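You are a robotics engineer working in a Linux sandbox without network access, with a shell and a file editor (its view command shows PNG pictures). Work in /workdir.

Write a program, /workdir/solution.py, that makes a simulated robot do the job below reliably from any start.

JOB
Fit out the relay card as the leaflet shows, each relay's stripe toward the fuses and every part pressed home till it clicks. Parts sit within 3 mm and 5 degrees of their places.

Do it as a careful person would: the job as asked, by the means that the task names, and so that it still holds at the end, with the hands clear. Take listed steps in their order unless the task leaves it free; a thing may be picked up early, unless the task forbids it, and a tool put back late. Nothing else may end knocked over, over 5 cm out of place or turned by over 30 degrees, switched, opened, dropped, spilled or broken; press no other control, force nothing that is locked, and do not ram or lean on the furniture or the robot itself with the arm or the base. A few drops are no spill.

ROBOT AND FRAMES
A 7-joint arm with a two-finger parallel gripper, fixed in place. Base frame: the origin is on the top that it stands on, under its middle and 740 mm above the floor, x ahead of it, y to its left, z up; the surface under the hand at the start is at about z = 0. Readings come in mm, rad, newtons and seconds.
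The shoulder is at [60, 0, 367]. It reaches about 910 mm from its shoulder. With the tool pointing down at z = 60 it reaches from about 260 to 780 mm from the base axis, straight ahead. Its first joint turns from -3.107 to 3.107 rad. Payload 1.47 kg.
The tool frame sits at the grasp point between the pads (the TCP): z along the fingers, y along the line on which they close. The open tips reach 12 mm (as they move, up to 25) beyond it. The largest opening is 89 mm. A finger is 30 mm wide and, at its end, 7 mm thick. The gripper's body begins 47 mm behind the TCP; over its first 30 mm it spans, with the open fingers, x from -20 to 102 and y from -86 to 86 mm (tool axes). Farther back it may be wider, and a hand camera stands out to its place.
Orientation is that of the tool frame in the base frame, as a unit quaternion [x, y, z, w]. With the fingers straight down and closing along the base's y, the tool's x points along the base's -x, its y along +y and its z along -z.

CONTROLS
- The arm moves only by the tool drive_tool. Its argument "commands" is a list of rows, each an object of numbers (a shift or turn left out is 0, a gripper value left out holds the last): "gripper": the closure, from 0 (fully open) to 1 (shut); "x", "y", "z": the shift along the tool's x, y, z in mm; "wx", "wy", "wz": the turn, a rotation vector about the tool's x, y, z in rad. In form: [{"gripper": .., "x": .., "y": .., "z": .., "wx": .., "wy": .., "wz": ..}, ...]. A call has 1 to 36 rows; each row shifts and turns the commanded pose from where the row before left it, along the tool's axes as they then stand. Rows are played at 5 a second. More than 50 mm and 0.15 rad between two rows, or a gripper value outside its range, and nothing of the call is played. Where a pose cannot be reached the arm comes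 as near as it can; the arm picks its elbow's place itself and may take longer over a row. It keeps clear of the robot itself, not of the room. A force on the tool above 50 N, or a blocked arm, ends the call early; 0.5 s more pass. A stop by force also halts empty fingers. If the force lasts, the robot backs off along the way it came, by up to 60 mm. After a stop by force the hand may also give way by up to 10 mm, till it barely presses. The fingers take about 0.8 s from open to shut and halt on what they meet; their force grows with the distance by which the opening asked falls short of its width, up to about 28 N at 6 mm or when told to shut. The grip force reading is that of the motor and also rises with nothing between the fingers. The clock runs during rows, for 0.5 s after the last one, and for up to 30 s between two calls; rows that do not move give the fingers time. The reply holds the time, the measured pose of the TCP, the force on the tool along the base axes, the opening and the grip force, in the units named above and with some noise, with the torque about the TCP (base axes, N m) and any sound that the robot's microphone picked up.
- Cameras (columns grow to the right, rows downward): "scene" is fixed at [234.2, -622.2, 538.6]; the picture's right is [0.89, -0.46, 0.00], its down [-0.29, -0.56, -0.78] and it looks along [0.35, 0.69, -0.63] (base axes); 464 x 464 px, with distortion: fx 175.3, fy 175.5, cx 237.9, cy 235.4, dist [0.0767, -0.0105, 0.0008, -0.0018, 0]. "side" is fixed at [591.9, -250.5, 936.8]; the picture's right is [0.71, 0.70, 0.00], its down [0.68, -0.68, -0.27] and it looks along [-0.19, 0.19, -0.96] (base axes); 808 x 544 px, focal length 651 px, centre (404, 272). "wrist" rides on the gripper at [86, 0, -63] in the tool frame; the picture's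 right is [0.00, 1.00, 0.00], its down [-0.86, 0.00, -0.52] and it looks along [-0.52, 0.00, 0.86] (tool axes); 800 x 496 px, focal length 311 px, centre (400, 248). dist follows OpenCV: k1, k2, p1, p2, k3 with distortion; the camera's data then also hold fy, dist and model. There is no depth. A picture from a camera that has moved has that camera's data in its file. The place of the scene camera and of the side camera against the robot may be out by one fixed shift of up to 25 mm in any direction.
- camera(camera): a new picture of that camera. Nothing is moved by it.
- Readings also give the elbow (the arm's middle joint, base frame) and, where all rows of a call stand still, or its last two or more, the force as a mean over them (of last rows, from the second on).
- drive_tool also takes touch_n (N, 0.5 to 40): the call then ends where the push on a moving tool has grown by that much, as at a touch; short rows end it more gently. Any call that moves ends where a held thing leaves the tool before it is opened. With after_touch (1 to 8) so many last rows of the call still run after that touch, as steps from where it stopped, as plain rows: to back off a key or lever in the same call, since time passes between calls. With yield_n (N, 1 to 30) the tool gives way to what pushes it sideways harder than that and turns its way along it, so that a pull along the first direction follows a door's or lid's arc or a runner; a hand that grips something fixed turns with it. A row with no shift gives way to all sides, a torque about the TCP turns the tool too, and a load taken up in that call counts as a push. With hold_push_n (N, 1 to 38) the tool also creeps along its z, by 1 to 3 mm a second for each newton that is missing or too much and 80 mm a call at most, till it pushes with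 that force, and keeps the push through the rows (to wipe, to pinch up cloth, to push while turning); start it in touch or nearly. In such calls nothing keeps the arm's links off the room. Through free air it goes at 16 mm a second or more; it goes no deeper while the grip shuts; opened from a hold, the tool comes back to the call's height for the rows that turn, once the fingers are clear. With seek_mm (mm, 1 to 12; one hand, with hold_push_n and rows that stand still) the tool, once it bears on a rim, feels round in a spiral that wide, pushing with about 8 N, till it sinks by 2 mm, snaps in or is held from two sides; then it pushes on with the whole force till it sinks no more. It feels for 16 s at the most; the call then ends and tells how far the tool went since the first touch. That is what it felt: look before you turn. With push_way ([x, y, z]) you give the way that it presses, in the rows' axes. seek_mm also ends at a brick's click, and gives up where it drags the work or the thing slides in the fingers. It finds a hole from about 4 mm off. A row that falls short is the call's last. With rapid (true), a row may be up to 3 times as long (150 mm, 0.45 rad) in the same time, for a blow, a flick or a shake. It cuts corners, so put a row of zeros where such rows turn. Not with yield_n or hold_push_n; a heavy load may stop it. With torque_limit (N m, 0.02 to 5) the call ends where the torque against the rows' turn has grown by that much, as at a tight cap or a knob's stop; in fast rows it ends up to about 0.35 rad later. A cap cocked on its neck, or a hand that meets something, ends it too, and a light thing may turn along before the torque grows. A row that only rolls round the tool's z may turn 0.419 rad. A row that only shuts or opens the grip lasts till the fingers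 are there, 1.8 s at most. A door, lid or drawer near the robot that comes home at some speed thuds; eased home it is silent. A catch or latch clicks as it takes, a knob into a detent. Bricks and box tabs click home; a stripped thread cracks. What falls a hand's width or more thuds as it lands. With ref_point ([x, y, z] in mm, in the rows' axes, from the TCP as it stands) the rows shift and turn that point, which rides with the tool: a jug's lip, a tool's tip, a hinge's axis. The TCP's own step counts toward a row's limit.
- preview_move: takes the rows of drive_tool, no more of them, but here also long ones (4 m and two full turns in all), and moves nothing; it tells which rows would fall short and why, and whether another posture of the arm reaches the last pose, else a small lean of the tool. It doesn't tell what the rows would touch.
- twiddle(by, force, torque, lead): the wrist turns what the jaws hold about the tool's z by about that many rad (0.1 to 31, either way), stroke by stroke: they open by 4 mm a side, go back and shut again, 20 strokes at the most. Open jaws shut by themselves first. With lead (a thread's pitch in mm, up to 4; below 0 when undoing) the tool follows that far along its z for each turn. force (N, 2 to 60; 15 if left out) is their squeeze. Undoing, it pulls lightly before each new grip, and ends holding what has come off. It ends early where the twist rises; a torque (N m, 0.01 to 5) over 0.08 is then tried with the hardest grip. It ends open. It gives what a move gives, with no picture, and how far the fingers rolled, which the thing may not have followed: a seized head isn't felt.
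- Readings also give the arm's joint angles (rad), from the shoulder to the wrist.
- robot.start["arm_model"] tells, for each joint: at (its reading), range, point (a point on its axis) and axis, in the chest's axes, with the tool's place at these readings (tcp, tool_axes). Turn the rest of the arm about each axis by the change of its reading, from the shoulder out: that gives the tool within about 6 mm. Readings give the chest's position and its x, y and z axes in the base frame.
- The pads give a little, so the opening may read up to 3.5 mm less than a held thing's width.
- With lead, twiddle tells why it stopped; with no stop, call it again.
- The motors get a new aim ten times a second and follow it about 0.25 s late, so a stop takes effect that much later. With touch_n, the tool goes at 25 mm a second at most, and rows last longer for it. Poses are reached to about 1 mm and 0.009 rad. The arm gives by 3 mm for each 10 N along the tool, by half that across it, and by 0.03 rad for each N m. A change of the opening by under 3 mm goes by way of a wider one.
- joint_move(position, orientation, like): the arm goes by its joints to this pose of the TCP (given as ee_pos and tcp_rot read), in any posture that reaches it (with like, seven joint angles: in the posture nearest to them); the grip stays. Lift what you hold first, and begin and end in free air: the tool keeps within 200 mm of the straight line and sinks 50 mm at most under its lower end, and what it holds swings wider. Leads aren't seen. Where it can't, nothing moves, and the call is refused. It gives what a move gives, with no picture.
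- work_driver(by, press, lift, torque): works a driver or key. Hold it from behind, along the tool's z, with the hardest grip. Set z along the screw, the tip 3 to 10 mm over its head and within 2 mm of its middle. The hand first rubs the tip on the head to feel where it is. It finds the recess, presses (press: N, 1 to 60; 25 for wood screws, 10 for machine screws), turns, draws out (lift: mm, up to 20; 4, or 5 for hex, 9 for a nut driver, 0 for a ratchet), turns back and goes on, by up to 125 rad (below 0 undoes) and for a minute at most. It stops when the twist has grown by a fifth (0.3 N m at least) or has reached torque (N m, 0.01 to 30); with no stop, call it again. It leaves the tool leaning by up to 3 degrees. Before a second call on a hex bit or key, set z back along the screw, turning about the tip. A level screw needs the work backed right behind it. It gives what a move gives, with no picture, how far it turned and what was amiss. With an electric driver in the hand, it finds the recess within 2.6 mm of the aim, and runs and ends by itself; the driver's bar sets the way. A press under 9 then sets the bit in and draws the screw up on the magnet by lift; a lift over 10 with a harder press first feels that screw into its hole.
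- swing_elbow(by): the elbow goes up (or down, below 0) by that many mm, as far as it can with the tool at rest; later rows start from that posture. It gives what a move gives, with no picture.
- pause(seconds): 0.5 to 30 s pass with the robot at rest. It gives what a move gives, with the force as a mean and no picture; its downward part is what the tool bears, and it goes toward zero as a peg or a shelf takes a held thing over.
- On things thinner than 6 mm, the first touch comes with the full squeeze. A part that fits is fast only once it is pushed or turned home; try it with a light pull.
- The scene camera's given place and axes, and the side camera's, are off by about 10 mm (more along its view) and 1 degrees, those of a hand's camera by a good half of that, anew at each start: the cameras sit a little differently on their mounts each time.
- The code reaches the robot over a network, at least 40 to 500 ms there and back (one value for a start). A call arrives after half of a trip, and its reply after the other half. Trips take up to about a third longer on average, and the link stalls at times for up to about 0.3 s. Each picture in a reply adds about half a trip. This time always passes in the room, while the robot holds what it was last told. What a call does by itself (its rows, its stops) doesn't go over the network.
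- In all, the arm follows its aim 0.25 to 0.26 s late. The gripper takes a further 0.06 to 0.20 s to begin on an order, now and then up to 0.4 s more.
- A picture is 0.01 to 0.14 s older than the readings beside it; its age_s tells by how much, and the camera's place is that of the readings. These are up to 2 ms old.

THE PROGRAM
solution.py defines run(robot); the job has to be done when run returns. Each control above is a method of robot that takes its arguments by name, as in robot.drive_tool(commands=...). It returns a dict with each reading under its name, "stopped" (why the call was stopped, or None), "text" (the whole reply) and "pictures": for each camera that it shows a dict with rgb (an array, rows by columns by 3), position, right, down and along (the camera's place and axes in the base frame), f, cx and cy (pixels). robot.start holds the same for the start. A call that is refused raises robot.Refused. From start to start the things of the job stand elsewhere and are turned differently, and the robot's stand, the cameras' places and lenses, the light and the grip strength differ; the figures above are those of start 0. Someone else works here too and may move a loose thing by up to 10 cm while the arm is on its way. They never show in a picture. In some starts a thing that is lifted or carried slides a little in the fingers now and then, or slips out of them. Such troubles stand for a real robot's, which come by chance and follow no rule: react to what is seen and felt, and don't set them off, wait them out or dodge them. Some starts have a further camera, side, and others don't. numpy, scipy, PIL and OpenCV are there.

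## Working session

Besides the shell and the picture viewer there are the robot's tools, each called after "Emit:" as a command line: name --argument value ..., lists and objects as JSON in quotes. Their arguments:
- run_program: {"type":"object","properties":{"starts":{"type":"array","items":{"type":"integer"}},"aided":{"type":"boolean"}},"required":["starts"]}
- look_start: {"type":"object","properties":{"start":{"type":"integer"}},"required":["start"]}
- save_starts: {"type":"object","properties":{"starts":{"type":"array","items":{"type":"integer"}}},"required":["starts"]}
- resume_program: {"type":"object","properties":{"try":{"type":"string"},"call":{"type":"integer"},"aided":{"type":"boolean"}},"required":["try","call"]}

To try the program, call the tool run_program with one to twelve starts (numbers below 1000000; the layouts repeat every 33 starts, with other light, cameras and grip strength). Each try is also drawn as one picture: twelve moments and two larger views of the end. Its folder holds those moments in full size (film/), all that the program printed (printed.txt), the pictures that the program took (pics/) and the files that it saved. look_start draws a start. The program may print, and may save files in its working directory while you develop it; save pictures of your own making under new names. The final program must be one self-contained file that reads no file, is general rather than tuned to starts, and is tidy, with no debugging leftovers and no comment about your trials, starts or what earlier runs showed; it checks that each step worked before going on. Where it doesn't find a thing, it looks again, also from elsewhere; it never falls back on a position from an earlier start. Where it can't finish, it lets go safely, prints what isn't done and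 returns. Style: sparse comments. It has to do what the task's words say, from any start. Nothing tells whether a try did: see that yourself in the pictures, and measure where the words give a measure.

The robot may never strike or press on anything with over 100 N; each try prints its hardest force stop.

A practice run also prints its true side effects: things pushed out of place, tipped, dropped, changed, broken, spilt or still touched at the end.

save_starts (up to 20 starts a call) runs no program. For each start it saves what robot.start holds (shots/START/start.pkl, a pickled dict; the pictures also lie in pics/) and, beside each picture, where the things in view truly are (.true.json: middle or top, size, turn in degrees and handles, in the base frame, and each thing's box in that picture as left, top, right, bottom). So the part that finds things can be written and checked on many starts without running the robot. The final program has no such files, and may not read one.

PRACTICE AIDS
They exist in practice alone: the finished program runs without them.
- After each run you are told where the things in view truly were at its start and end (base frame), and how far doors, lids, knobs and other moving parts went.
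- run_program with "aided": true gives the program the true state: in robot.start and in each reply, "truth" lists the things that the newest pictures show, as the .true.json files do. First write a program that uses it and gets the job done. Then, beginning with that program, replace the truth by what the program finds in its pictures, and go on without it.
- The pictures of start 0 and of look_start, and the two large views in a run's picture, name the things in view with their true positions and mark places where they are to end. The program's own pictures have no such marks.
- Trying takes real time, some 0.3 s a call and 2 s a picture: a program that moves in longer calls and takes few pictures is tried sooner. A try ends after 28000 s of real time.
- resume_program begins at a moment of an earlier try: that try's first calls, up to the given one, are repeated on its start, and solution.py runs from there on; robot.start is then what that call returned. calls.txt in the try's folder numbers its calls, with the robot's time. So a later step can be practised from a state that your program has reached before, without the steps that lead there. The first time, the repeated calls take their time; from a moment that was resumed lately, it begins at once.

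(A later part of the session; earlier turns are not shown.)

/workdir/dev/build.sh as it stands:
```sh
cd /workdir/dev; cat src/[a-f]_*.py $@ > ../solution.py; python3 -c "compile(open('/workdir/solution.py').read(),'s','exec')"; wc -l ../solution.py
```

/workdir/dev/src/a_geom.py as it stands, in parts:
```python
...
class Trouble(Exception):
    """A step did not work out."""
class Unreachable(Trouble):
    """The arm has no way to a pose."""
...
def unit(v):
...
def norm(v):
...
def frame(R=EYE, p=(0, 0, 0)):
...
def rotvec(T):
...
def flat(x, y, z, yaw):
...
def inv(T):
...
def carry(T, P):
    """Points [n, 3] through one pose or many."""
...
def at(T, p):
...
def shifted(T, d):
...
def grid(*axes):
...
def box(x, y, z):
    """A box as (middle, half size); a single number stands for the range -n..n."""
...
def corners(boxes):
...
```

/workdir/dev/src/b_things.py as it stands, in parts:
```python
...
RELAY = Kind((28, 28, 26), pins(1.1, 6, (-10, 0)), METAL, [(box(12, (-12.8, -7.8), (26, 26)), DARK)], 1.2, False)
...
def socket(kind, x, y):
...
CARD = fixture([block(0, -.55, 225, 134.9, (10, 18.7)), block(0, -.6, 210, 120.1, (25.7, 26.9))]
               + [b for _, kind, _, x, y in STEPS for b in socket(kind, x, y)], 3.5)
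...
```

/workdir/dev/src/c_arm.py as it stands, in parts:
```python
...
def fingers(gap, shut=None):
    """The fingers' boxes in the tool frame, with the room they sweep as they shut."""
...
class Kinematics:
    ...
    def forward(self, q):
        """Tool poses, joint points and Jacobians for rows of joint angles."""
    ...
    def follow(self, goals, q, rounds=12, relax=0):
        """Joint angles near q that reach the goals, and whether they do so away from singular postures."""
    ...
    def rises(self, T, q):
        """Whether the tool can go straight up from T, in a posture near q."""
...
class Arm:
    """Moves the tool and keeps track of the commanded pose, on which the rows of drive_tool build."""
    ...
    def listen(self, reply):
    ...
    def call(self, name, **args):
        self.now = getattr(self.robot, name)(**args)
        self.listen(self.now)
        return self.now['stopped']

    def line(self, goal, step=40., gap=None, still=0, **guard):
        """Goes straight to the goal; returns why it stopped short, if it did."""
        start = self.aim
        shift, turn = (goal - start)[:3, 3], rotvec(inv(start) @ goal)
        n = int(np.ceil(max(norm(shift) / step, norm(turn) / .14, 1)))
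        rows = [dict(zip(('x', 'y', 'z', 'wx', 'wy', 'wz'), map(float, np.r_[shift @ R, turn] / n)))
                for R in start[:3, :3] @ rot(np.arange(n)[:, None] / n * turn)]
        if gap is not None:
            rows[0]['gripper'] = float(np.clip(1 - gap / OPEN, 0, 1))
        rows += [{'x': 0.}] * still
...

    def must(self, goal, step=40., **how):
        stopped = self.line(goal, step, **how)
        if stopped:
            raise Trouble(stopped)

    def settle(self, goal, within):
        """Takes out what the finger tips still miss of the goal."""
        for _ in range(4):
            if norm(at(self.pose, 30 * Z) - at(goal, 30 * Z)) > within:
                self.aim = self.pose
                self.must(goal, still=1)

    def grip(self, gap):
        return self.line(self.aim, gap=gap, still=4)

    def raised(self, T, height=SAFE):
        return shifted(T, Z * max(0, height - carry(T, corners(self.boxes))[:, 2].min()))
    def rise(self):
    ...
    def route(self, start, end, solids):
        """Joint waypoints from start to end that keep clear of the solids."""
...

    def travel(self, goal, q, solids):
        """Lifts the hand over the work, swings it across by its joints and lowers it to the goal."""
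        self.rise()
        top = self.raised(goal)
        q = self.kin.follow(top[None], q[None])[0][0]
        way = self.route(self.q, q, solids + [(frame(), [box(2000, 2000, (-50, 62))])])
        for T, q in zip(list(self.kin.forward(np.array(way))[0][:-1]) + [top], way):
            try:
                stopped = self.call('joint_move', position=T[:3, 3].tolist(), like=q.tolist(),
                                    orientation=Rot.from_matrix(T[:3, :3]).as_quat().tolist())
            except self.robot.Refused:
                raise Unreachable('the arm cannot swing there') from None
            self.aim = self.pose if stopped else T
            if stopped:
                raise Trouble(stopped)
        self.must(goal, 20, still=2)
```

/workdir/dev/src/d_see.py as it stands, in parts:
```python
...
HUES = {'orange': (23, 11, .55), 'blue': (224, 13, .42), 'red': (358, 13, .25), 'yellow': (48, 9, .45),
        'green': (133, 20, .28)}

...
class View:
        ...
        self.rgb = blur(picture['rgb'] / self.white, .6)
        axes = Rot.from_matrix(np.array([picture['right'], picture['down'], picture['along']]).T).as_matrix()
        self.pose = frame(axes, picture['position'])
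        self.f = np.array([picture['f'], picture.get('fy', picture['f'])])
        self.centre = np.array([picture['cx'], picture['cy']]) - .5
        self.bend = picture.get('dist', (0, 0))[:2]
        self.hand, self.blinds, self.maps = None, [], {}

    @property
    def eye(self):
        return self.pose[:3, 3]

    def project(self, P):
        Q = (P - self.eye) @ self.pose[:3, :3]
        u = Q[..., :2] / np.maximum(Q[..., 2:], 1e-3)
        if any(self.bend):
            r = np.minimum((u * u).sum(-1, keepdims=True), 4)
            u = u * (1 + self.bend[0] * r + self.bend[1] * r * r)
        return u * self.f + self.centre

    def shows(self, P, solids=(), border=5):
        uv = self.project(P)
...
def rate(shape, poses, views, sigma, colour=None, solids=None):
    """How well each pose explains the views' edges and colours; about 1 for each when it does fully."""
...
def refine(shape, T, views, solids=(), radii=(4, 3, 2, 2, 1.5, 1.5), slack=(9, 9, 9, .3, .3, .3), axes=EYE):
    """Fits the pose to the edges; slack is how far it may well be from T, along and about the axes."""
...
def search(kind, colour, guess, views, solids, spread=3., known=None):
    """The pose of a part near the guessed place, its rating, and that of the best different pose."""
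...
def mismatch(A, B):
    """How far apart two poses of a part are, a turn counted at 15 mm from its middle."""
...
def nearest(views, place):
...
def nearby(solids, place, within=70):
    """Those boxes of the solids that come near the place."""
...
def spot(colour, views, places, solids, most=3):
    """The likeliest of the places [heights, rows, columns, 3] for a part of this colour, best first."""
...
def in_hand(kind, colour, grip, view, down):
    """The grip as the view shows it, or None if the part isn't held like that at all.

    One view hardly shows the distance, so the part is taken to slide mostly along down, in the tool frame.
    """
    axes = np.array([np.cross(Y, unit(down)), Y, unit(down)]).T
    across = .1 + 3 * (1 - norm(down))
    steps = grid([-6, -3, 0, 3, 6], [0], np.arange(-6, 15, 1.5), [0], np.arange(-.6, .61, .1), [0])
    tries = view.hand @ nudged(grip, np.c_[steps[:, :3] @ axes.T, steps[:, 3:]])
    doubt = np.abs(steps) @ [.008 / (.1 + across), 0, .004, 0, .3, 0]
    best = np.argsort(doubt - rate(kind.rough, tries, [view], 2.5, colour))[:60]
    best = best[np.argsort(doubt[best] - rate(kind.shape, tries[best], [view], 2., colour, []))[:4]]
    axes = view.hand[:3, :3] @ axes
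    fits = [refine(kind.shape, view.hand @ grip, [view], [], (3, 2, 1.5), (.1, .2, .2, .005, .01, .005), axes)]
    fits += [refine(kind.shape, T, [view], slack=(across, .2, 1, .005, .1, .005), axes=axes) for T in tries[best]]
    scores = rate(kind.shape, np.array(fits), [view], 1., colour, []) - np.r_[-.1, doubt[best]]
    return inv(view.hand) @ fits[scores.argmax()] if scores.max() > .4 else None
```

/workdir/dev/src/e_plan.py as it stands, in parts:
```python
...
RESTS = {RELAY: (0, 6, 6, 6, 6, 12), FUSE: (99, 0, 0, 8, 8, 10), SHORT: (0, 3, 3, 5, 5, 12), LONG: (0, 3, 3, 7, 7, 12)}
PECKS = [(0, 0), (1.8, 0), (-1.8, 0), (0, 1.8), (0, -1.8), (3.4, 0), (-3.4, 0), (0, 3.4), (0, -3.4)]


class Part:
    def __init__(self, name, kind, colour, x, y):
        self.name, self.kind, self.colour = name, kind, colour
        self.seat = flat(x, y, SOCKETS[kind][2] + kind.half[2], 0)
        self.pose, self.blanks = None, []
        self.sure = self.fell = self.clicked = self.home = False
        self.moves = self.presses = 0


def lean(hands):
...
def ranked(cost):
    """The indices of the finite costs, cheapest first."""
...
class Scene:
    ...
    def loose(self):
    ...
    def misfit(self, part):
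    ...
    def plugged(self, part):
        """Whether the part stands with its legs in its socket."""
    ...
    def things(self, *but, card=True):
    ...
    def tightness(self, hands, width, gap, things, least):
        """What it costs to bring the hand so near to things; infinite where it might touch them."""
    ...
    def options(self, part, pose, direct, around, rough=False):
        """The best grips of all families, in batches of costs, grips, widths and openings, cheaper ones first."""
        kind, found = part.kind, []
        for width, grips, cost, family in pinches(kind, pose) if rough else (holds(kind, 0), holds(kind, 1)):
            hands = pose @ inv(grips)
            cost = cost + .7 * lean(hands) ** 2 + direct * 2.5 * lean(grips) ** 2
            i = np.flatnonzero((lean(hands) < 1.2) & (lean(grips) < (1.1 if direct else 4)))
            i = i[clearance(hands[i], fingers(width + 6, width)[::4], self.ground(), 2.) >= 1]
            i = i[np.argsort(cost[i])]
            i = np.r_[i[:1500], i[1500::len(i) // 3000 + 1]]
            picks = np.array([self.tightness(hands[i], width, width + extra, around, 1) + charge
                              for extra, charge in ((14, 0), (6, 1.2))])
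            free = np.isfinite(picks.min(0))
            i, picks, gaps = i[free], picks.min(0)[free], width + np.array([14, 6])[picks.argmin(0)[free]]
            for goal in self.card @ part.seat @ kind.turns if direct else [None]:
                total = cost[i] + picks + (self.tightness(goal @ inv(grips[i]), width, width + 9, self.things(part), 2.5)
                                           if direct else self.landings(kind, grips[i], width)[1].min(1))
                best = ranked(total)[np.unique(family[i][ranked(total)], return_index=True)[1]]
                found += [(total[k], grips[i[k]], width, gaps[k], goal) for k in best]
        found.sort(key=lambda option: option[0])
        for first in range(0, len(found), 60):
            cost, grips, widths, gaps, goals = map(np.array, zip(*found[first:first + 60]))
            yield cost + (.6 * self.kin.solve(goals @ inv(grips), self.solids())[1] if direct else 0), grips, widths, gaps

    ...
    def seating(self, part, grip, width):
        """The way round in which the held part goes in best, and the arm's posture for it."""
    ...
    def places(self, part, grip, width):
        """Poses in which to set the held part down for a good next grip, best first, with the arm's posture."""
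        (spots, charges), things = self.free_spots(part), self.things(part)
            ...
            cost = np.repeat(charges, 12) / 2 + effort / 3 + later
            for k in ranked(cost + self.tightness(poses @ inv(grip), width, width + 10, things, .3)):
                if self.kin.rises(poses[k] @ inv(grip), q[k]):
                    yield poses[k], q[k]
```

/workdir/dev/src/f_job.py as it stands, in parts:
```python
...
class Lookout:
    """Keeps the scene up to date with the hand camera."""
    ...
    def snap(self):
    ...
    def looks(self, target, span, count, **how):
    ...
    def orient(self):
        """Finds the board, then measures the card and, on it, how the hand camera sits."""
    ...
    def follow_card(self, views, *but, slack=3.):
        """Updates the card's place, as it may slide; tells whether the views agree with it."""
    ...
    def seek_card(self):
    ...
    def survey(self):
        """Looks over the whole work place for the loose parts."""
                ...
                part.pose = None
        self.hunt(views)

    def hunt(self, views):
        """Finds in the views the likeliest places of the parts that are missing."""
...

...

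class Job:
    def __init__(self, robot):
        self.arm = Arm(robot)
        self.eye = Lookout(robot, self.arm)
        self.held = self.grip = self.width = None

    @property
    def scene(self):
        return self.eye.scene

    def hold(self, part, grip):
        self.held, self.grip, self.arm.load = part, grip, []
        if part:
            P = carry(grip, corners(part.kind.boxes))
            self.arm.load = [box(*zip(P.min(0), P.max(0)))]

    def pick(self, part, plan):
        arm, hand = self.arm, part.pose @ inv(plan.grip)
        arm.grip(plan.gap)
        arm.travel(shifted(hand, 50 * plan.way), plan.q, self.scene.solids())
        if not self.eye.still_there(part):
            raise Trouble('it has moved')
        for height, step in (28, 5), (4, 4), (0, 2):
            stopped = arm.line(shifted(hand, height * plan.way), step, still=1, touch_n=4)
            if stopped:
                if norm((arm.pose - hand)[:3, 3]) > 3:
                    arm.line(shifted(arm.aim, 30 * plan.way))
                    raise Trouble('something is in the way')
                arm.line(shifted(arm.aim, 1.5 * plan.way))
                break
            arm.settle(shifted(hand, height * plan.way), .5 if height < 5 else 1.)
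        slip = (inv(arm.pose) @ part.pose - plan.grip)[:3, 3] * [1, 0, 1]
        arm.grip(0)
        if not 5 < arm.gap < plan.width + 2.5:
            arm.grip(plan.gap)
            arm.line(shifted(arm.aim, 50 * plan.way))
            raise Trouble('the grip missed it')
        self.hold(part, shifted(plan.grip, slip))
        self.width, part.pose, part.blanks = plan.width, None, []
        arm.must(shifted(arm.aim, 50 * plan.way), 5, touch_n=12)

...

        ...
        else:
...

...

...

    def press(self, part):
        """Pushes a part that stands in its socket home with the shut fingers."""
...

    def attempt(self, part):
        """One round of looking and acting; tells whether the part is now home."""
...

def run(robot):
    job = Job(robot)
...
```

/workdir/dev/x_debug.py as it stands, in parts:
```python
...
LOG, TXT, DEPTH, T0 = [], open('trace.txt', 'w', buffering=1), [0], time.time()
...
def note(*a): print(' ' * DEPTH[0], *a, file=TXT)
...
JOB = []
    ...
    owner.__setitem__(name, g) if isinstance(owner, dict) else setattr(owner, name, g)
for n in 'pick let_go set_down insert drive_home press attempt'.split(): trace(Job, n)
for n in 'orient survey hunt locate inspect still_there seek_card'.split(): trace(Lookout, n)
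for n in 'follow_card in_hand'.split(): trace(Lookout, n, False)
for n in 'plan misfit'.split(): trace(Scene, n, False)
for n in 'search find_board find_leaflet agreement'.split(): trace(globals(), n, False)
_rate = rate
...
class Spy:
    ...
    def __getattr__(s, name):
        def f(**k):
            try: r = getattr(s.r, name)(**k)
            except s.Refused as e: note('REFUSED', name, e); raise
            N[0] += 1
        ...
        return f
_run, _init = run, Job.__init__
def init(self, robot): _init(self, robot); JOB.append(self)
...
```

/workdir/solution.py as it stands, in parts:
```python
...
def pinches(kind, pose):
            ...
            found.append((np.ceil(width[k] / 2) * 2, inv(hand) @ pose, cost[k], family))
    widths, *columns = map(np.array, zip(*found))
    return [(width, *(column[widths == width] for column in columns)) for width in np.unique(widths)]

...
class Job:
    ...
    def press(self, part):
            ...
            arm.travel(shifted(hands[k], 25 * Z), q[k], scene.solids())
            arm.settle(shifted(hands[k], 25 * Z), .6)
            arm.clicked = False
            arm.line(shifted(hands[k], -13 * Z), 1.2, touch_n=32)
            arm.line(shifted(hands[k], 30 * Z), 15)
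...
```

View /workdir/dev/a.jpg

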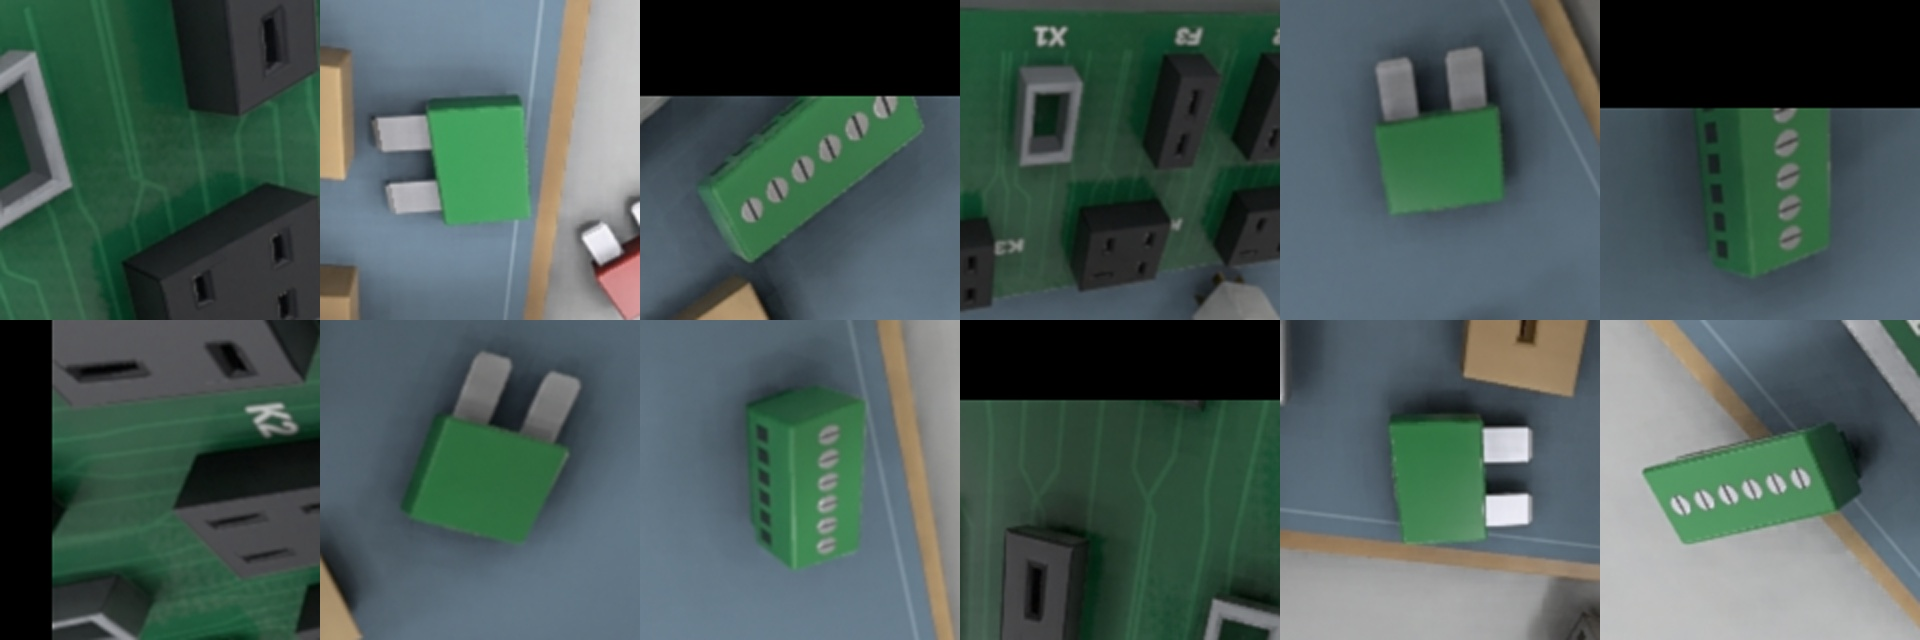

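```bash
cd /workdir/dev; cp -r src src_v1; python3 - <<'E'
import re
def sub(path,old,new):
    s=open(path).read();assert s.count(old)==1,(path,old,s.count(old));open(path,'w').write(s.replace(old,new))
c='src/c_arm.py'
sub(c,'''        self.now = getattr(self.robot, name)(**args)
        self.listen(self.now)
        return self.now['stopped']
''','''        try:
            self.now = getattr(self.robot, name)(**args)
        except self.robot.Refused as why:
            raise Unreachable(f'a move was refused: {why}') from None
        self.listen(self.now)
        return self.now['stopped']

    def check(self, stopped):
        if self.load and self.gap < 4:
            raise Trouble('it has slipped out of the fingers')
        if stopped:
            raise Trouble(stopped)
''')
s=open(c).read()
a,b=s.index('    def must(self'),s.index('    def grip(self')
s=s[:a]+'''    def must(self, goal, step=40., **how):
        self.check(self.line(goal, step, **how))

    def trim(self):
        """Allows for the lasting share of what the finger tips miss, in the moves to come."""
        self.aim = shifted(self.aim, .6 * self.miss)

    def settle(self, goal, step=4., **guard):
        """Goes to a goal close by as exactly as the arm can."""
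        for _ in range(3):
            self.trim()
            self.must(goal, step, still=1, **guard)
            if norm(self.miss[:2]) < .9:
                return

'''+s[b:]
a=s.index('    def travel(self')
s=s[:a]+'''    def swing(self, q, T=None, halvings=4):
        """Goes to the posture by the joints; what the robot refuses as a whole, it may do in halves."""
        T = self.kin.forward(q[None])[0][0] if T is None else T
        try:
            stopped = self.call('joint_move', position=T[:3, 3].tolist(), like=q.tolist(),
                                orientation=Rot.from_matrix(T[:3, :3]).as_quat().tolist())
        except Unreachable:
            if not halvings:
                raise
            self.swing((self.q + q) / 2, None, halvings - 1)
            return self.swing(q, T, halvings - 1)
        self.aim = self.pose if stopped else T
        self.check(stopped)

    def travel(self, goal, q, solids):
        """Lifts the hand over the work, swings it across and lowers it to the goal."""
        self.rise()
        top = self.raised(goal)
        q = self.kin.follow(top[None], q[None])[0][0]
        for via in self.route(self.q, q, solids + [(frame(), [box(2000, 2000, (-50, 62))])])[:-1]:
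            self.swing(via)
        self.swing(q, top)
        self.must(goal, 20, still=1)
'''
s=s.replace('''    @property
    def boxes(self):''','''    @property
    def miss(self):
        return at(self.pose, 30 * Z) - at(self.aim, 30 * Z)

    @property
    def boxes(self):''')
open(c,'w').write(s)

d='src/d_see.py'
sub(d,"'green': (133, 20, .28)}","'green': (132, 12, .28)}")
sub(d,'''    scores = rate(kind.shape, np.array(fits), [view], 1., colour, []) - np.r_[-.1, doubt[best]]
    return inv(view.hand) @ fits[scores.argmax()] if scores.max() > .4 else None
''','''    fits, place = np.array(fits), at(view.hand, grip[:3, 3])
    deeper = np.abs((fits[:, :3, 3] - place) @ unit(place - view.eye))
    scores = rate(kind.shape, fits, [view], 1., colour, []) - np.r_[-.1, doubt[best]] - .06 * min(across, 1) * deeper
    return inv(view.hand) @ fits[scores.argmax()] if scores.max() > .3 else None
''')

e='src/e_plan.py'
sub(e,"PECKS = [(0, 0), (1.8, 0), (-1.8, 0), (0, 1.8), (0, -1.8), (3.4, 0), (-3.4, 0), (0, 3.4), (0, -3.4)]\n","")
sub(e,'''        self.pose, self.blanks = None, []
''','''        self.pose, self.doubted, self.blanks, self.tried = None, None, [], []
''')
sub(e,'''            cost = cost + .7 * lean(hands) ** 2 + direct * 2.5 * lean(grips) ** 2
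''','''            cost = cost + .7 * lean(hands) ** 2 + direct * 2.5 * lean(grips) ** 2
            for tried in part.tried:
                cost += 3 * np.exp(-(norm((hands - tried)[:, :3, 3]) / 12) ** 2 - (norm(rotvec(hands @ inv(tried))) / .35) ** 2)
''')
sub(e,'''            for k in ranked(cost + self.tightness(poses @ inv(grip), width, width + 10, things, .3)):
                if self.kin.rises(poses[k] @ inv(grip), q[k]):
                    yield poses[k], q[k]''','''            used = set()
            for k in ranked(cost + self.tightness(poses @ inv(grip), width, width + 10, things, .3)):
                if k // 12 not in used and self.kin.rises(poses[k] @ inv(grip), q[k]):
                    used.add(k // 12)
                    yield poses[k], q[k]''')

f='src/f_job.py'
s=open(f).read()
a,b=s.index('    def hunt(self'),s.index('class Job:')
s=s[:a]+'''    def hunt(self, views, least):
        """Finds in the views the likeliest places of the parts that are missing."""
        scene = self.scene
        places = grid([6, 16, 28, 40, 52], np.arange(-560, 561, 4), np.arange(-340, 361, 4))[:, [1, 2, 0]]
        places = carry(scene.board, places).reshape(5, 281, -1, 3)
        for colours in ['orange'], ['blue'], ['red'], ['yellow'], ['green'], ['white', 'grey']:
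            missing, fits = [p for p in scene.loose() if p.pose is None and p.colour in colours], []
            if not missing:
                continue
            covers, most = scene.things(card=False), len(missing) + 1 + (colours[0] not in HUES)
            spots = spot(colours[0], views, places, covers + [(scene.card, CARD.boxes[:2])], most)
            if any(p.fell or p.blanks for p in missing):
                spots += [s for s in spot(colours[0], views, places, covers, most + 1) if all(norm(s - t) > 10 for t in spots)]
            for place, part in itertools.product(spots, missing):
                if len(nearest(views, place)) > (least > .5):
                    pose, score, _ = search(part.kind, part.colour, place, nearest(views, place), scene.solids(), 4)
                    blanks = sum(norm(p - pose[:3, 3]) < 15 for p in part.blanks)
                    fits += [(score - .3 * blanks, part, pose)] * bool(score - .1 * blanks > least)
            for _, part, pose in sorted(fits, key=lambda fit: -fit[0]):
                if part.pose is None and all(p.pose is None or norm((p.pose - pose)[:3, 3]) > 16 for p in scene.parts):
                    part.pose = pose

    def identify(self, part, views):
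        """Fits the part afresh around where it is thought to be, or gives that place up."""
        place, solids = part.pose[:3, 3], self.scene.solids(part)
        pose, score, second = search(part.kind, part.colour, place, views, solids, known=part.pose)
        part.pose, part.sure = (pose if score > .5 else None), score - second > .15
        if part.pose is None:
            part.blanks.append(place)

    def locate(self, part):
        """Measures the part and its neighbours from close by."""
        scene = self.scene
        for _ in range(6):
            if part.pose is None:
                self.survey()
            if part.pose is not None:
                place = part.pose[:3, 3]
                views = self.looks(place, 185, 3)
                if norm(place - scene.card[:3, 3]) < 130:
                    self.follow_card(views, part)
                near = [p for p in scene.loose() if p.pose is not None and norm(p.pose[:3, 3] - place) < 90]
                for p in sorted(near, key=lambda p: p is not part):
                    self.identify(p, views)
                found = part.pose is not None
                if any(p.pose is None for p in scene.loose()):
                    self.hunt(views, .6)
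                if found:
                    return
        raise Trouble('it is not to be found')

    def confirm(self, part):
        """Whether one view from here shows the part where it is thought to be."""
        view, solids = self.snap(), self.scene.solids(part)
        pose = refine(part.kind.shape, part.pose, [view], solids, slack=(3, 3, .1, .01, .01, .2))
        return mismatch(pose, part.pose) < 3 and rate(part.kind.shape, pose[None], [view], 1., part.colour, solids)[0] > .35

    def seated(self, part, views):
        """Whether the part sits right down in its socket, the right way round."""
        scene, kind = self.scene, part.kind
        solids = nearby(scene.solids(part), (scene.card @ part.seat)[:3, 3])
        yaws = np.arange(4 if kind is RELAY else 1) * np.pi / 2
        tries = scene.card @ part.seat @ flat(0, 0, *grid([0, 2, 4, 7, 10], yaws).T)
        part.pose = refine(kind.shape, tries[rate(kind.shape, tries, views, 1.5, part.colour, solids).argmax()], views, solids)
        return scene.misfit(part) < 2.5 and rate(kind.shape, part.pose[None], views, 1., part.colour, solids)[0] > .4

    def inspect(self, parts):
        """Those of the parts that a close look doesn't show seated."""
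        scene = self.scene
        views = self.looks(np.mean([(scene.card @ p.seat)[:3, 3] for p in parts], 0), 180 + 7 * len(parts), 3)
        if not self.follow_card(views):
            self.seek_card()
        return [p for p in parts if not self.seated(p, views)]


'''+'''class Job:
    # Where to try for the socket: across the closing line of the fingers, where a part may slide, and along it.
    PECKS = [(0, 0), (0, 0), (1.8, 0), (-1.8, 0), (0, 1.5), (0, -1.5), (3.6, 0), (-3.6, 0),
             (1.5, 1.2), (-1.5, -1.2), (1.5, -1.2), (-1.5, 1.2), (5.2, 0), (-5.2, 0)]

    def __init__(self, robot):
        self.arm = Arm(robot)
        self.eye = Lookout(robot, self.arm)
        self.held = self.grip = self.width = self.down = None

    @property
    def scene(self):
        return self.eye.scene

    def hold(self, part, grip):
        self.held, self.grip, self.arm.load = part, grip, []
        if part:
            P = carry(grip, corners(part.kind.boxes))
            self.arm.load = [box(*zip(P.min(0), P.max(0)))]

    def pick(self, part, plan):
        arm, hand = self.arm, part.pose @ inv(plan.grip)
        arm.grip(plan.gap)
        arm.travel(shifted(hand, 50 * plan.way), plan.q, self.scene.solids())
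        if (part.doubted is None or mismatch(part.doubted, part.pose) > 3) and not self.eye.confirm(part):
            part.doubted = part.pose
            raise Trouble('it is no longer where it was')
        part.tried.append(hand)
        for height, step in (26, 5), (4, 4), (0, 2):
            arm.trim()
            if arm.line(shifted(hand, height * plan.way), step, still=1, touch_n=4):
                if norm((arm.pose - hand)[:3, 3]) > 3:
                    arm.line(shifted(arm.aim, 30 * plan.way))
                    raise Trouble('something is in the way')
                arm.line(shifted(arm.aim, 1.2 * plan.way))
                break
        slip = (inv(arm.pose) @ part.pose - plan.grip)[:3, 3] * [1, 0, 1]
        arm.grip(0)
        if not 5 < arm.gap < plan.width + 2.5:
            arm.grip(plan.gap)
            arm.line(shifted(arm.aim, 50 * plan.way))
            part.blanks.append(part.pose[:3, 3])
            raise Trouble('the grip missed it')
        self.hold(part, shifted(plan.grip, slip))
        self.width, self.down, part.pose, part.blanks = plan.width, -arm.pose[2, :3], None, []
        arm.must(shifted(arm.aim, 50 * plan.way), 5, touch_n=12)

    def let_go(self, gap):
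        """Takes the push off, opens the fingers and lifts them clear."""
        arm, part = self.arm, self.held
        if norm(arm.force) > 4:
            arm.line(frame(arm.aim[:3, :3], arm.pose[:3, 3]), still=1)
        part.pose = arm.pose @ self.grip
        self.hold(None, None)
        arm.grip(gap)
        arm.line(shifted(arm.aim, 45 * unit(Z - arm.aim[2, 1] * arm.aim[:3, 1])), 10, still=1)

    def lower(self, hand):
        """Lowers the held part till it touches; tells whether it came about as far as expected."""
        arm = self.arm
        if not arm.line(shifted(hand, 4 * Z), 4, touch_n=3):
            arm.line(shifted(hand, -14 * Z), 1, touch_n=2.5)
        arm.check(None)
        return (arm.pose - hand)[2, 3] < 8

    def set_down(self):
        arm = self.arm
        for pose, q in itertools.islice(self.scene.places(self.held, self.grip, self.width), 3):
            with contextlib.suppress(Unreachable):
                arm.travel(shifted(pose @ inv(self.grip), 35 * Z), q, self.scene.solids())
                if self.lower(pose @ inv(self.grip)):
                    break
        else:
            self.lower(shifted(arm.aim, -Z * carry(arm.aim, corners(arm.boxes))[:, 2].min()))
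        self.let_go(arm.gap + 12)

    def check_hold(self, slack):
        """Looks how the part sits in the fingers and where the card is."""
        view, part = self.eye.snap(), self.held
        view.blinds = [(view.hand, fingers(self.arm.gap - 3))]
        grip = in_hand(part.kind, part.colour, self.grip, view, (self.down - view.hand[2, :3]) * [.5, 0, .5])
        if grip is None:
            raise Trouble('it sits badly in the fingers')
        self.hold(part, grip)
        view.blinds.append((view.hand @ grip, part.kind.boxes))
        return self.eye.follow_card([view], slack=slack)

    def insert(self, part):
        arm, scene, legs = self.arm, self.scene, part.kind.legs
        seat, q = scene.seating(part, self.grip, self.width)

        def hand(height):
            return shifted(scene.card @ seat @ inv(self.grip), height * Z)

        arm.travel(arm.raised(hand(0)), q, scene.solids())
        if not self.check_hold(3.):
            self.eye.seek_card()
            arm.travel(arm.raised(hand(0)), scene.seating(part, self.grip, self.width)[1], scene.solids())
        for n, (across, along) in enumerate(self.PECKS):
            if n % 4 == 0:
                if np.isinf(scene.tightness(hand(0)[None], self.width, self.width + 9, scene.things(), .5)[0]):
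                    raise Trouble('it has slid too far in the fingers')
                arm.must(hand(legs + 14), 15, still=1)
                self.check_hold(.5)
            closing = unit(arm.aim[:3, 1] * [1, 1, 0])
            aside = along * closing + across * np.cross(closing, Z)
            arm.settle(shifted(hand(legs + 3), aside), touch_n=12)
            arm.clicked = False
            arm.line(shifted(hand(-2), aside), 1.2, touch_n=9)
            arm.check(None)
            if arm.clicked or (arm.pose - hand(0))[2, 3] < legs - 2.2:
                if self.drive_home(hand(0)[2, 3], legs):
                    part.clicked = arm.clicked
                    return self.let_go(self.width + 9)
            arm.line(shifted(arm.aim, 4 * Z))
        raise Trouble('it will not go in')

    def drive_home(self, level, legs):
        """Pushes till it clicks; tells whether the part has at least got well into its socket."""
        arm = self.arm
        start, tool = arm.pose[2, 3], arm.aim[:3, 2]
        give = .15 * tool * -tool[2] - .3 * Z
        for force in 19, 27:
            if not arm.clicked:
                goal = shifted(arm.aim, Z * (level - arm.aim[2, 3]) + force * give)
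                arm.line(goal, 1, touch_n=max(3, force - arm.force[2]))
        return arm.clicked or arm.pose[2, 3] < max(start - 2, level + legs - 4.5)

'''+s[s.index('    def press(self'):s.index('    def attempt(self')]+'''    def stage(self, part, plan):
        self.pick(part, plan)
        part.moves += 1
        self.set_down()

    def make_room(self, part):
        """Moves a neighbour that keeps the fingers from the part."""
        scene = self.scene
        apart = {p: norm((p.pose - part.pose)[:3, 3]) for p in scene.loose() if p is not part and p.pose is not None}
        for other in sorted((p for p in apart if apart[p] < 75), key=apart.get):
            plan = scene.plan(other, False) or scene.plan(other, False, rough=True)
            if plan:
                return self.stage(other, plan)
        raise Trouble('there is no way to grip it')

    def attempt(self, part):
        """One round of looking and acting; tells whether the part is now home."""
        scene = self.scene
        self.eye.locate(part)
        if scene.plugged(part):
            self.press(part)
            return not self.eye.inspect([part]) and (part.clicked or part.presses > 1)
        direct = plan = scene.plan(part, True) if part.sure or part.kind is not RELAY else None
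        if direct is None or direct.cost > 7.5 + 2 * part.moves:
            plan = scene.plan(part, False) or direct or scene.plan(part, False, rough=True)
        if plan is None:
            self.make_room(part)
        elif plan is not direct:
            self.stage(part, plan)
        else:
            self.pick(part, plan)
            self.insert(part)
            if part.clicked:
                part.pose = scene.card @ part.seat @ part.kind.turns[0]
                return self.eye.confirm(part) or not self.eye.inspect([part])
        return False

    def recover(self):
        """Puts down what is in the hand, or notes where it may have fallen."""
        arm = self.arm
        if self.held:
            arm.grip(0)
        if self.held and arm.gap < 4:
            self.held.pose, self.held.fell = frame(p=[*(arm.pose @ self.grip)[:2, 3], 25]), True
            self.hold(None, None)
        arm.rise()
        if self.held:
            self.set_down()

    def fit(self, part):
        trouble = 'it does not stay in its socket'
        for n in range(14):
            try:
                self.recover()
                if n % 4 == 3:
                    self.eye.survey()
                if self.attempt(part):
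                    part.home, part.pose = True, self.scene.card @ part.seat
                    return
            except Trouble as why:
                trouble = why
                print(f'{part.name}: {why}')
        raise Trouble(f'{part.name}: {trouble}')

    def work(self):
        self.eye.orient()
        self.eye.survey()
        for _ in range(2):
            for part in self.scene.loose():
                self.fit(part)
            for part in self.eye.inspect(self.scene.parts):
                part.home = not self.eye.inspect([part])
            if not self.scene.loose():
                return


'''+s[s.index('def run(robot)'):]
s=s.replace('self.hunt(views)\n','self.hunt(views, .3)\n')
open(f,'w').write(s)

x='x_debug.py'
sub(x,"'pick let_go set_down insert drive_home press attempt'","'pick let_go set_down insert drive_home press attempt make_room'")
sub(x,"'orient survey hunt locate inspect still_there seek_card'","'orient survey hunt locate inspect seek_card'")
sub(x,"'follow_card in_hand'","'follow_card confirm seated'")
sub(x,"'search find_board","'in_hand search find_board")
sub(x,"note('REFUSED', name, e)","note('REFUSED', name, e, np.round(JOB[0].arm.q, 2).tolist(), np.round(k.get('like', []), 2).tolist())")
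sub(x,"_run, _init = run, Job.__init__","""_fit = Job.fit
def fit(self, part):
    try: _fit(self, part)
    except Trouble as why:
        print('GAVE UP', why); note('GAVE UP', why); part.gave = True
        if sum(hasattr(p, 'gave') for p in self.scene.parts) > 1: raise
        self.scene.parts.remove(part) if part.pose is None else setattr(part, 'home', True)
_run, _init = run, Job.__init__""")
E
grep -n "hunt\|still_there" src/f_job.py
```

```text
115:        self.hunt(views, .3)
117:    def hunt(self, views, least):
163:                    self.hunt(views, .6)
```

```bash
cd /workdir/dev; cat > sub.py <<'E'
def sub(path,old,new):
    path='/workdir/dev/'+path;s=open(path).read();assert s.count(old)==1,(path,old,s.count(old));open(path,'w').write(s.replace(old,new))
def between(path,a,b,new):
    path='/workdir/dev/'+path;s=open(path).read();assert s.count(a)==1,(path,a,s.count(a));i=s.index(a);j=s.index(b,i) if b else len(s);open(path,'w').write(s[:i]+new+s[j:])
A,B,C,D,E,F=['src/'+n+'.py' for n in 'a_geom b_things c_arm d_see e_plan f_job'.split()]
E
cat > lint.py <<'E'
import ast,builtins,symtable,sys,re
src=open('/workdir/solution.py').read();top=symtable.symtable(src,'s','exec')
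glob={s.get_name() for s in top.get_symbols() if s.is_assigned() or s.is_imported() or s.is_namespace()}
def walk(t):
    for s in t.get_symbols():
        if s.is_global() and s.is_referenced() and s.get_name() not in glob and not hasattr(builtins,s.get_name()): print('undefined',s.get_name(),t.get_name())
    for c in t.get_children(): walk(c)
walk(top)
tree=ast.parse(src);defs={n.name for n in ast.walk(tree) if isinstance(n,ast.FunctionDef)}|{n.attr for n in ast.walk(tree) if isinstance(n,ast.Attribute) and isinstance(n.ctx,ast.Store)}|glob|{t.id for n in ast.walk(tree) if isinstance(n,ast.ClassDef) for a in n.body if isinstance(a,ast.Assign) for t in a.targets if isinstance(t,ast.Name)}
for n in ast.walk(tree):
    if isinstance(n,ast.Attribute):
        o=n.value;name=o.id if isinstance(o,ast.Name) else o.attr if isinstance(o,ast.Attribute) else ''
        if name in('self','arm','eye','scene','part','kin','job','kind','shape') and n.attr not in defs: print('attr?',name,n.attr,n.lineno)
for d in defs:
    if len(re.findall(r'\b'+d+r'\b',src))<2 and not d.startswith('__'): print('unused',d)
E
python3 - <<'E'
exec(open('/workdir/dev/sub.py').read())
sub(F,'''        start, tool = arm.pose[2, 3], arm.aim[:3, 2]
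''','''        start, tool, home = arm.pose[2, 3], arm.aim[:3, 2], shifted(arm.aim, Z * (level - arm.aim[2, 3]))
''')
sub(F,'''                goal = shifted(arm.aim, Z * (level - arm.aim[2, 3]) + force * give)
                arm.line(goal, 1, touch_n=max(3, force - arm.force[2]))
''','''                arm.line(shifted(home, force * give), 1, touch_n=max(3, force - arm.force[2]))
''')
sub(F,"            arm.line(shifted(arm.aim, 4 * Z))\n","            arm.must(shifted(hand(legs + 3), aside), still=1)\n")
sub(F,"scene.card @ part.seat @ part.kind.turns[0]","scene.card @ part.seat")
sub(F,"arm.settle(shifted(hands[k], 25 * Z), .6)","arm.settle(shifted(hands[k], 14 * Z), touch_n=8)")
sub(F,"-13 * Z), 1.2","-16 * Z), 1.2")
sub(F,"        if scene.plugged(part):\n","        if scene.plugged(part) or part.clicked and norm((part.pose - scene.card @ part.seat)[:3, 3]) < 9:\n")
sub(E,"    widths, *columns = map(np.array, zip(*found))\n","    widths, *columns = map(np.array, zip(*found)) if found else [[]]\n")
between('x_debug.py','_fit = Job.fit','_run, _init','''_fit = Job.fit
def fit(self, part):
    if hasattr(part, 'gave'): raise Trouble('gave up before')
    try: _fit(self, part)
    except Trouble as why:
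        print('GAVE UP', why); note('GAVE UP', why); part.gave = True
        if sum(hasattr(p, 'gave') for p in self.scene.parts) > 1: raise
        part.home, part.pose = True, self.scene.card @ part.seat
Job.fit = fit
''')
E
sh build.sh; python3 lint.py; sh build.sh x_debug.py; cd /tmp && python3 -c "exec(open('/workdir/solution.py').read())"
```

```text
1489 ../solution.py
unused run
1583 ../solution.py
```

```bash
cd /workdir/dev; python3 - <<'E'
exec(open('/workdir/dev/sub.py').read())
sub('x_debug.py',"        def f(**k):\n","        def f(**k):\n            if time.time() - T0 > 3000: raise RuntimeError('DEV TIME CAP')\n")
E
sh build.sh x_debug.py
```

```text
1584 ../solution.py
```

Emit:
run_program --starts '[2,99,100,102,103,104,106,114,115,118,121,129]' --aided true

```text
start 2: the simulator could not run this start; take another

start 99: the program did not end by itself; ended at 87 s after 45 calls; force stops 0; side effects: none; picture: runs/015_start99/film.png
truly, at the start (base frame, mm): orange relay middle [484.0, 74.0, 27.0], turned -175.0 degrees; blue relay middle [439.0, 111.0, 27.0], turned 144.0 degrees; white relay middle [270.0, 50.0, 27.0], turned -31.0 degrees; red fuse middle [573.0, -3.0, 14.0], turned -162.0 degrees; yellow fuse middle [652.0, -62.0, 14.0], turned -25.0 degrees; green fuse middle [555.0, -291.0, 14.0], turned 10.0 degrees; short terminal block middle [680.0, -220.0, 22.0], turned -175.0 degrees; long terminal block middle [515.0, -239.0, 22.0], turned -173.0 degrees; relay card leaflet middle [640.0, 173.0, 133.0], turned -45.0 degrees; relay card middle [428.0, -39.0, 25.0], turned -45.0 degrees; relay kit board middle [453.0, -14.0, 12.0], turned -45.0 degrees
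truly, at the end (base frame, mm): orange relay middle [484.0, 74.0, 27.0], turned -175.0 degrees; blue relay middle [439.0, 111.0, 27.0], turned 144.0 degrees; white relay middle [270.0, 50.0, 27.0], turned -31.0 degrees; red fuse middle [573.0, -3.0, 14.0], turned -162.0 degrees; yellow fuse middle [652.0, -62.0, 14.0], turned -25.0 degrees; green fuse middle [555.0, -291.0, 14.0], turned 10.0 degrees; short terminal block middle [680.0, -220.0, 22.0], turned -175.0 degrees; long terminal block middle [515.0, -239.0, 22.0], turned -173.0 degrees; relay card middle [428.0, -39.0, 25.0], turned -45.0 degrees; relay kit board middle [453.0, -14.0, 12.0], turned -45.0 degrees; relay card leaflet middle [640.0, 173.0, 133.0], turned -45.0 degrees

start 100: the simulator could not run this start; take another

start 102: the simulator could not run this start; take another

start 103: the simulator could not run this start; take another

start 104: the simulator could not run this start; take another

start 106: the simulator could not run this start; take another

start 114: the program ran to its end; ended at 1276 s after 485 calls; force stops 0; side effects: none; picture: runs/015_start114/film.png
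truly, at the start (base frame, mm): orange relay middle [258.0, 93.0, 27.0], turned 52.0 degrees; blue relay middle [537.0, 7.0, 27.0], turned 148.0 degrees; white relay middle [338.0, 178.0, 27.0], turned 180.0 degrees; red fuse middle [489.0, -27.0, 14.0], turned 172.0 degrees; yellow fuse middle [533.0, -318.0, 14.0], turned 45.0 degrees; green fuse middle [433.0, 28.0, 14.0], turned 169.0 degrees; short terminal block middle [467.0, -321.0, 12.0], turned 154.0 degrees; long terminal block middle [672.0, -269.0, 22.0], turned -44.0 degrees; relay card middle [463.0, -145.0, 25.0], turned -45.0 degrees; relay kit board middle [488.0, -120.0, 12.0], turned -45.0 degrees; relay card leaflet middle [675.0, 70.0, 133.0], turned -45.0 degrees
truly, at the end (base frame, mm): orange relay middle [439.0, -77.0, 49.0], turned -45.0 degrees; blue relay middle [485.0, -123.0, 49.0], turned -45.0 degrees; white relay middle [531.0, -169.0, 49.0], turned -45.0 degrees; red fuse middle [385.0, -107.0, 46.0], turned -45.0 degrees; yellow fuse middle [411.0, -133.0, 46.0], turned -45.0 degrees; green fuse middle [436.0, -158.0, 46.0], turned 135.0 degrees; short terminal block middle [467.0, -189.0, 42.0], turned 135.0 degrees; long terminal block middle [498.0, -220.0, 42.0], turned -45.0 degrees; relay card middle [463.0, -145.0, 25.0], turned -45.0 degrees; relay kit board middle [488.0, -120.0, 12.0], turned -45.0 degrees; relay card leaflet middle [675.0, 70.0, 133.0], turned -45.0 degrees
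green fuse: it has slipped out of the fingers
All parts are fitted.
calls 480 views 84 real 2766 cpu 280 sim 1274.8

start 115: the simulator could not run this start; take another

start 118: the simulator could not run this start; take another

start 121: the simulator could not run this start; take another

start 129: the simulator could not run this start; take another
```

```bash
cd /workdir/runs; ls -la --time-style=full-iso 015_* | head -120; free -m; nproc; cat /sys/fs/cgroup/memory.max /sys/fs/cgroup/memory.events /sys/fs/cgroup/memory.peak 2>/dev/null; cat 015_start99/trace.txt | tail -5 | cut -c1-200; cat 015_start99/printed.txt; ps aux --sort=-rss | head
```

```text
015_start100:
total 100
drwxr-xr-x  4 agent agent  4096 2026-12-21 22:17:12.983180135 +0000 .
drwxr-xr-x 40 agent agent  4096 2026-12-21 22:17:59.575181741 +0000 ..
drwxr-xr-x  2 agent agent  4096 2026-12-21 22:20:12.843186334 +0000 .link
drwxr-xr-x  2 agent agent  4096 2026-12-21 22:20:12.791152392 +0000 pics
-rw-r--r--  1 agent agent     0 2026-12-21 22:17:07.999601559 +0000 printed.txt
-rw-r--r--  1 agent agent 78849 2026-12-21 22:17:06.484701229 +0000 solution.py
-rw-r--r--  1 agent agent  2207 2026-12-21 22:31:43.535210138 +0000 trace.txt

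015_start102:
total 100
drwxr-xr-x  4 agent agent  4096 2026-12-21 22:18:07.695182021 +0000 .
drwxr-xr-x 40 agent agent  4096 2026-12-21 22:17:59.575181741 +0000 ..
drwxr-xr-x  2 agent agent  4096 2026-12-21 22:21:12.503188390 +0000 .link
drwxr-xr-x  2 agent agent  4096 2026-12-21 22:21:12.418555863 +0000 pics
-rw-r--r--  1 agent agent     0 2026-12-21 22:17:59.039181722 +0000 printed.txt
-rw-r--r--  1 agent agent 78849 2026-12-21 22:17:57.524180108 +0000 solution.py
-rw-r--r--  1 agent agent  1598 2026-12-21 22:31:29.859209667 +0000 trace.txt

015_start103:
total 100
drwxr-xr-x  4 agent agent  4096 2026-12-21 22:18:08.531182049 +0000 .
drwxr-xr-x 40 agent agent  4096 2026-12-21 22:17:59.575181741 +0000 ..
drwxr-xr-x  2 agent agent  4096 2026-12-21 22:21:13.639188429 +0000 .link
drwxr-xr-x  2 agent agent  4096 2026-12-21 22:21:13.575555519 +0000 pics
-rw-r--r--  1 agent agent     0 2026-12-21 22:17:59.619181742 +0000 printed.txt
-rw-r--r--  1 agent agent 78849 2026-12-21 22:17:58.000532496 +0000 solution.py
-rw-r--r--  1 agent agent  1631 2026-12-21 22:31:38.287209957 +0000 trace.txt

015_start104:
total 100
drwxr-xr-x  4 agent agent  4096 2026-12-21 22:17:39.163181037 +0000 .
drwxr-xr-x 40 agent agent  4096 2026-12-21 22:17:59.575181741 +0000 ..
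drwxr-xr-x  2 agent agent  4096 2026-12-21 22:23:00.547192114 +0000 .link
drwxr-xr-x  2 agent agent  4096 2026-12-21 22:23:00.507192112 +0000 pics
-rw-r--r--  1 agent agent     0 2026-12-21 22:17:32.851422231 +0000 printed.txt
-rw-r--r--  1 agent agent 78849 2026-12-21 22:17:31.360412136 +0000 solution.py
-rw-r--r--  1 agent agent  1204 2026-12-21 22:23:04.875192263 +0000 trace.txt

015_start106:
total 100
drwxr-xr-x  4 agent agent  4096 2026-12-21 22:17:41.363181113 +0000 .
drwxr-xr-x 40 agent agent  4096 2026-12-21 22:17:59.575181741 +0000 ..
drwxr-xr-x  2 agent agent  4096 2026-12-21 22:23:00.571192114 +0000 .link
drwxr-xr-x  2 agent agent  4096 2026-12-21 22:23:00.527192113 +0000 pics
-rw-r--r--  1 agent agent     0 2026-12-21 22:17:34.315061168 +0000 printed.txt
-rw-r--r--  1 agent agent 78849 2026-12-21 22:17:32.824563541 +0000 solution.py
-rw-r--r--  1 agent agent  1186 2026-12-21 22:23:17.191192687 +0000 trace.txt

015_start114:
total 45468
drwxr-xr-x  4 agent agent     4096 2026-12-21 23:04:46.763278489 +0000 .
drwxr-xr-x 40 agent agent     4096 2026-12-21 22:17:59.575181741 +0000 ..
-rw-r--r--  1 agent agent    10650 1970-01-01 00:00:00.000000000 +0000 calls.txt
drwxr-xr-x  2 agent agent     4096 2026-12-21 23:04:46.587278483 +0000 film
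-rw-r--r--  1 agent agent   954782 1970-01-01 00:00:00.000000000 +0000 film.png
-rw-r--r--  1 agent agent 45434386 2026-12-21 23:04:10.219277229 +0000 log.pkl
drwxr-xr-x  2 agent agent    12288 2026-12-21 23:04:01.735276937 +0000 pics
-rw-r--r--  1 agent agent      116 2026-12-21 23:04:10.219277229 +0000 printed.txt
-rw-r--r--  1 agent agent    78849 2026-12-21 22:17:54.727181574 +0000 solution.py
-rw-r--r--  1 agent agent    33403 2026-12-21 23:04:10.151277227 +0000 trace.txt

015_start115:
total 100
drwxr-xr-x  4 agent agent  4096 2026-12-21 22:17:14.655180193 +0000 .
drwxr-xr-x 40 agent agent  4096 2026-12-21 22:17:59.575181741 +0000 ..
drwxr-xr-x  2 agent agent  4096 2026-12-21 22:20:02.863185990 +0000 .link
drwxr-xr-x  2 agent agent  4096 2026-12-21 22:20:02.827034568 +0000 pics
-rw-r--r--  1 agent agent     0 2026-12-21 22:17:10.159180038 +0000 printed.txt
-rw-r--r--  1 agent agent 78849 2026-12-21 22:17:08.661493225 +0000 solution.py
-rw-r--r--  1 agent agent  2224 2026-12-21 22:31:39.683210005 +0000 trace.txt

015_start118:
total 100
drwxr-xr-x  4 agent agent  4096 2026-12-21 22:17:41.735181126 +0000 .
drwxr-xr-x 40 agent agent  4096 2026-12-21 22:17:59.575181741 +0000 ..
drwxr-xr-x  2 agent agent  4096 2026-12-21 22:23:00.535192113 +0000 .link
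drwxr-xr-x  2 agent agent  4096 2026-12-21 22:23:00.495192112 +0000 pics
-rw-r--r--  1 agent agent     0 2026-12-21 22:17:35.270446890 +0000 printed.txt
-rw-r--r--  1 agent agent 78849 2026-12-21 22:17:33.706320038 +0000 solution.py
-rw-r--r--  1 agent agent  1204 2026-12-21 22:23:16.211192653 +0000 trace.txt

015_start121:
total 100
drwxr-xr-x  4 agent agent  4096 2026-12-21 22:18:10.205368148 +0000 .
drwxr-xr-x 40 agent agent  4096 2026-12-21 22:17:59.575181741 +0000 ..
drwxr-xr-x  2 agent agent  4096 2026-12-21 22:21:17.567188564 +0000 .link
drwxr-xr-x  2 agent agent  4096 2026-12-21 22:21:17.502794203 +0000 pics
-rw-r--r--  1 agent agent     0 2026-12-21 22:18:01.150476423 +0000 printed.txt
-rw-r--r--  1 agent agent 78849 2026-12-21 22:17:59.628635905 +0000 solution.py
-rw-r--r--  1 agent agent  1437 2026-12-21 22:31:24.631209486 +0000 trace.txt

015_start129:
total 100
drwxr-xr-x  4 agent agent  4096 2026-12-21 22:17:13.723180160 +0000 .
drwxr-xr-x 40 agent agent  4096 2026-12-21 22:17:59.575181741 +0000 ..
drwxr-xr-x  2 agent agent  4096 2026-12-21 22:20:06.863186128 +0000 .link
drwxr-xr-x  2 agent agent  4096 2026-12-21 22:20:06.810139608 +0000 pics
-rw-r--r--  1 agent agent     0 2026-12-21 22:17:08.944817886 +0000 printed.txt
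-rw-r--r--  1 agent agent 78849 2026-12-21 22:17:07.490543816 +0000 solution.py
-rw-r--r--  1 agent agent  2292 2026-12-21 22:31:38.503209965 +0000 trace.txt

015_start2:
total 100
drwxr-xr-x  4 agent agent  4096 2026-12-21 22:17:40.699181090 +0000 .
drwxr-xr-x 40 agent agent  4096 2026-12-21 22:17:59.575181741 +0000 ..
drwxr-xr-x  2 agent agent  4096 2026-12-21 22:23:00.483192111 +0000 .link
drwxr-xr-x  2 agent agent  4096 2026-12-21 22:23:00.463192111 +0000 pics
-rw-r--r--  1 agent agent     0 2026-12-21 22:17:34.224443498 +0000 printed.txt
-rw-r--r--  1 agent agent 78849 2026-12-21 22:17:32.581959462 +0000 solution.py
-rw-r--r--  1 agent agent  1216 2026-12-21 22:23:08.939192403 +0000 trace.txt

015_start99:
total 1120
drwxr-xr-x  4 agent agent    4096 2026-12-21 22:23:09.139192410 +0000 .
drwxr-xr-x 40 agent agent    4096 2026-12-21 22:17:59.575181741 +0000 ..
-rw-r--r--  1 agent agent     884 1970-01-01 00:00:00.000000000 +0000 calls.txt
drwxr-xr-x  2 agent agent    4096 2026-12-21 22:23:08.771192397 +0000 film
-rw-r--r--  1 agent agent 1039206 1970-01-01 00:00:00.000000000 +0000 film.png
               total        used        free      shared  buff/cache   available
Mem:            3987         353        3628          13         224        3634
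Swap:              0           0           0
2
  snap V9 call 39
  snap V10 call 42
  snap V11 call 45
  find_leaflet T[428.2 -38.4   0.1] r[ -0.    0.  -45.1] [V6 V7 V8 V9 V10 V11] -> [T[498.8 174.2   0.1] r[-29.   12.  -43.9] 0.21] 47s
  hunt  [V6 V7 V8 V9 V10 V11] 0.30
USER       PID %CPU %MEM    VSZ   RSS TTY      STAT START   TIME COMMAND
root         1  0.6  0.3  67828 13380 ?        S<Ll 18:38   1:48 /process_api --firecracker-init --addr 0.0.0.0:2024 --max-ws-buffer-size 32768 --block-local-connections --log-vsock-port 5002 --control-vsock-port 5001 --listen-vsock-port 2024 --tcp-readiness-only --auth-required
agent    31807 50.0  0.1   7112  4224 ?        R    23:05   0:00 ps aux --sort=-rss
agent      445  0.0  0.0   6112  3400 ?        Ss   18:38   0:00 bash /dev/fd/3
agent    31794  0.0  0.0   6112  3392 ?        S    23:05   0:00 bash /dev/fd/3
agent    31808  0.0  0.0   7696  3176 ?        S    23:05   0:00 head
agent    31795  0.0  0.0   5852  2968 ?        S    23:05   0:00 bash /dev/fd/3
root         2  0.0  0.0      0     0 ?        S    18:38   0:00 [kthreadd]
```

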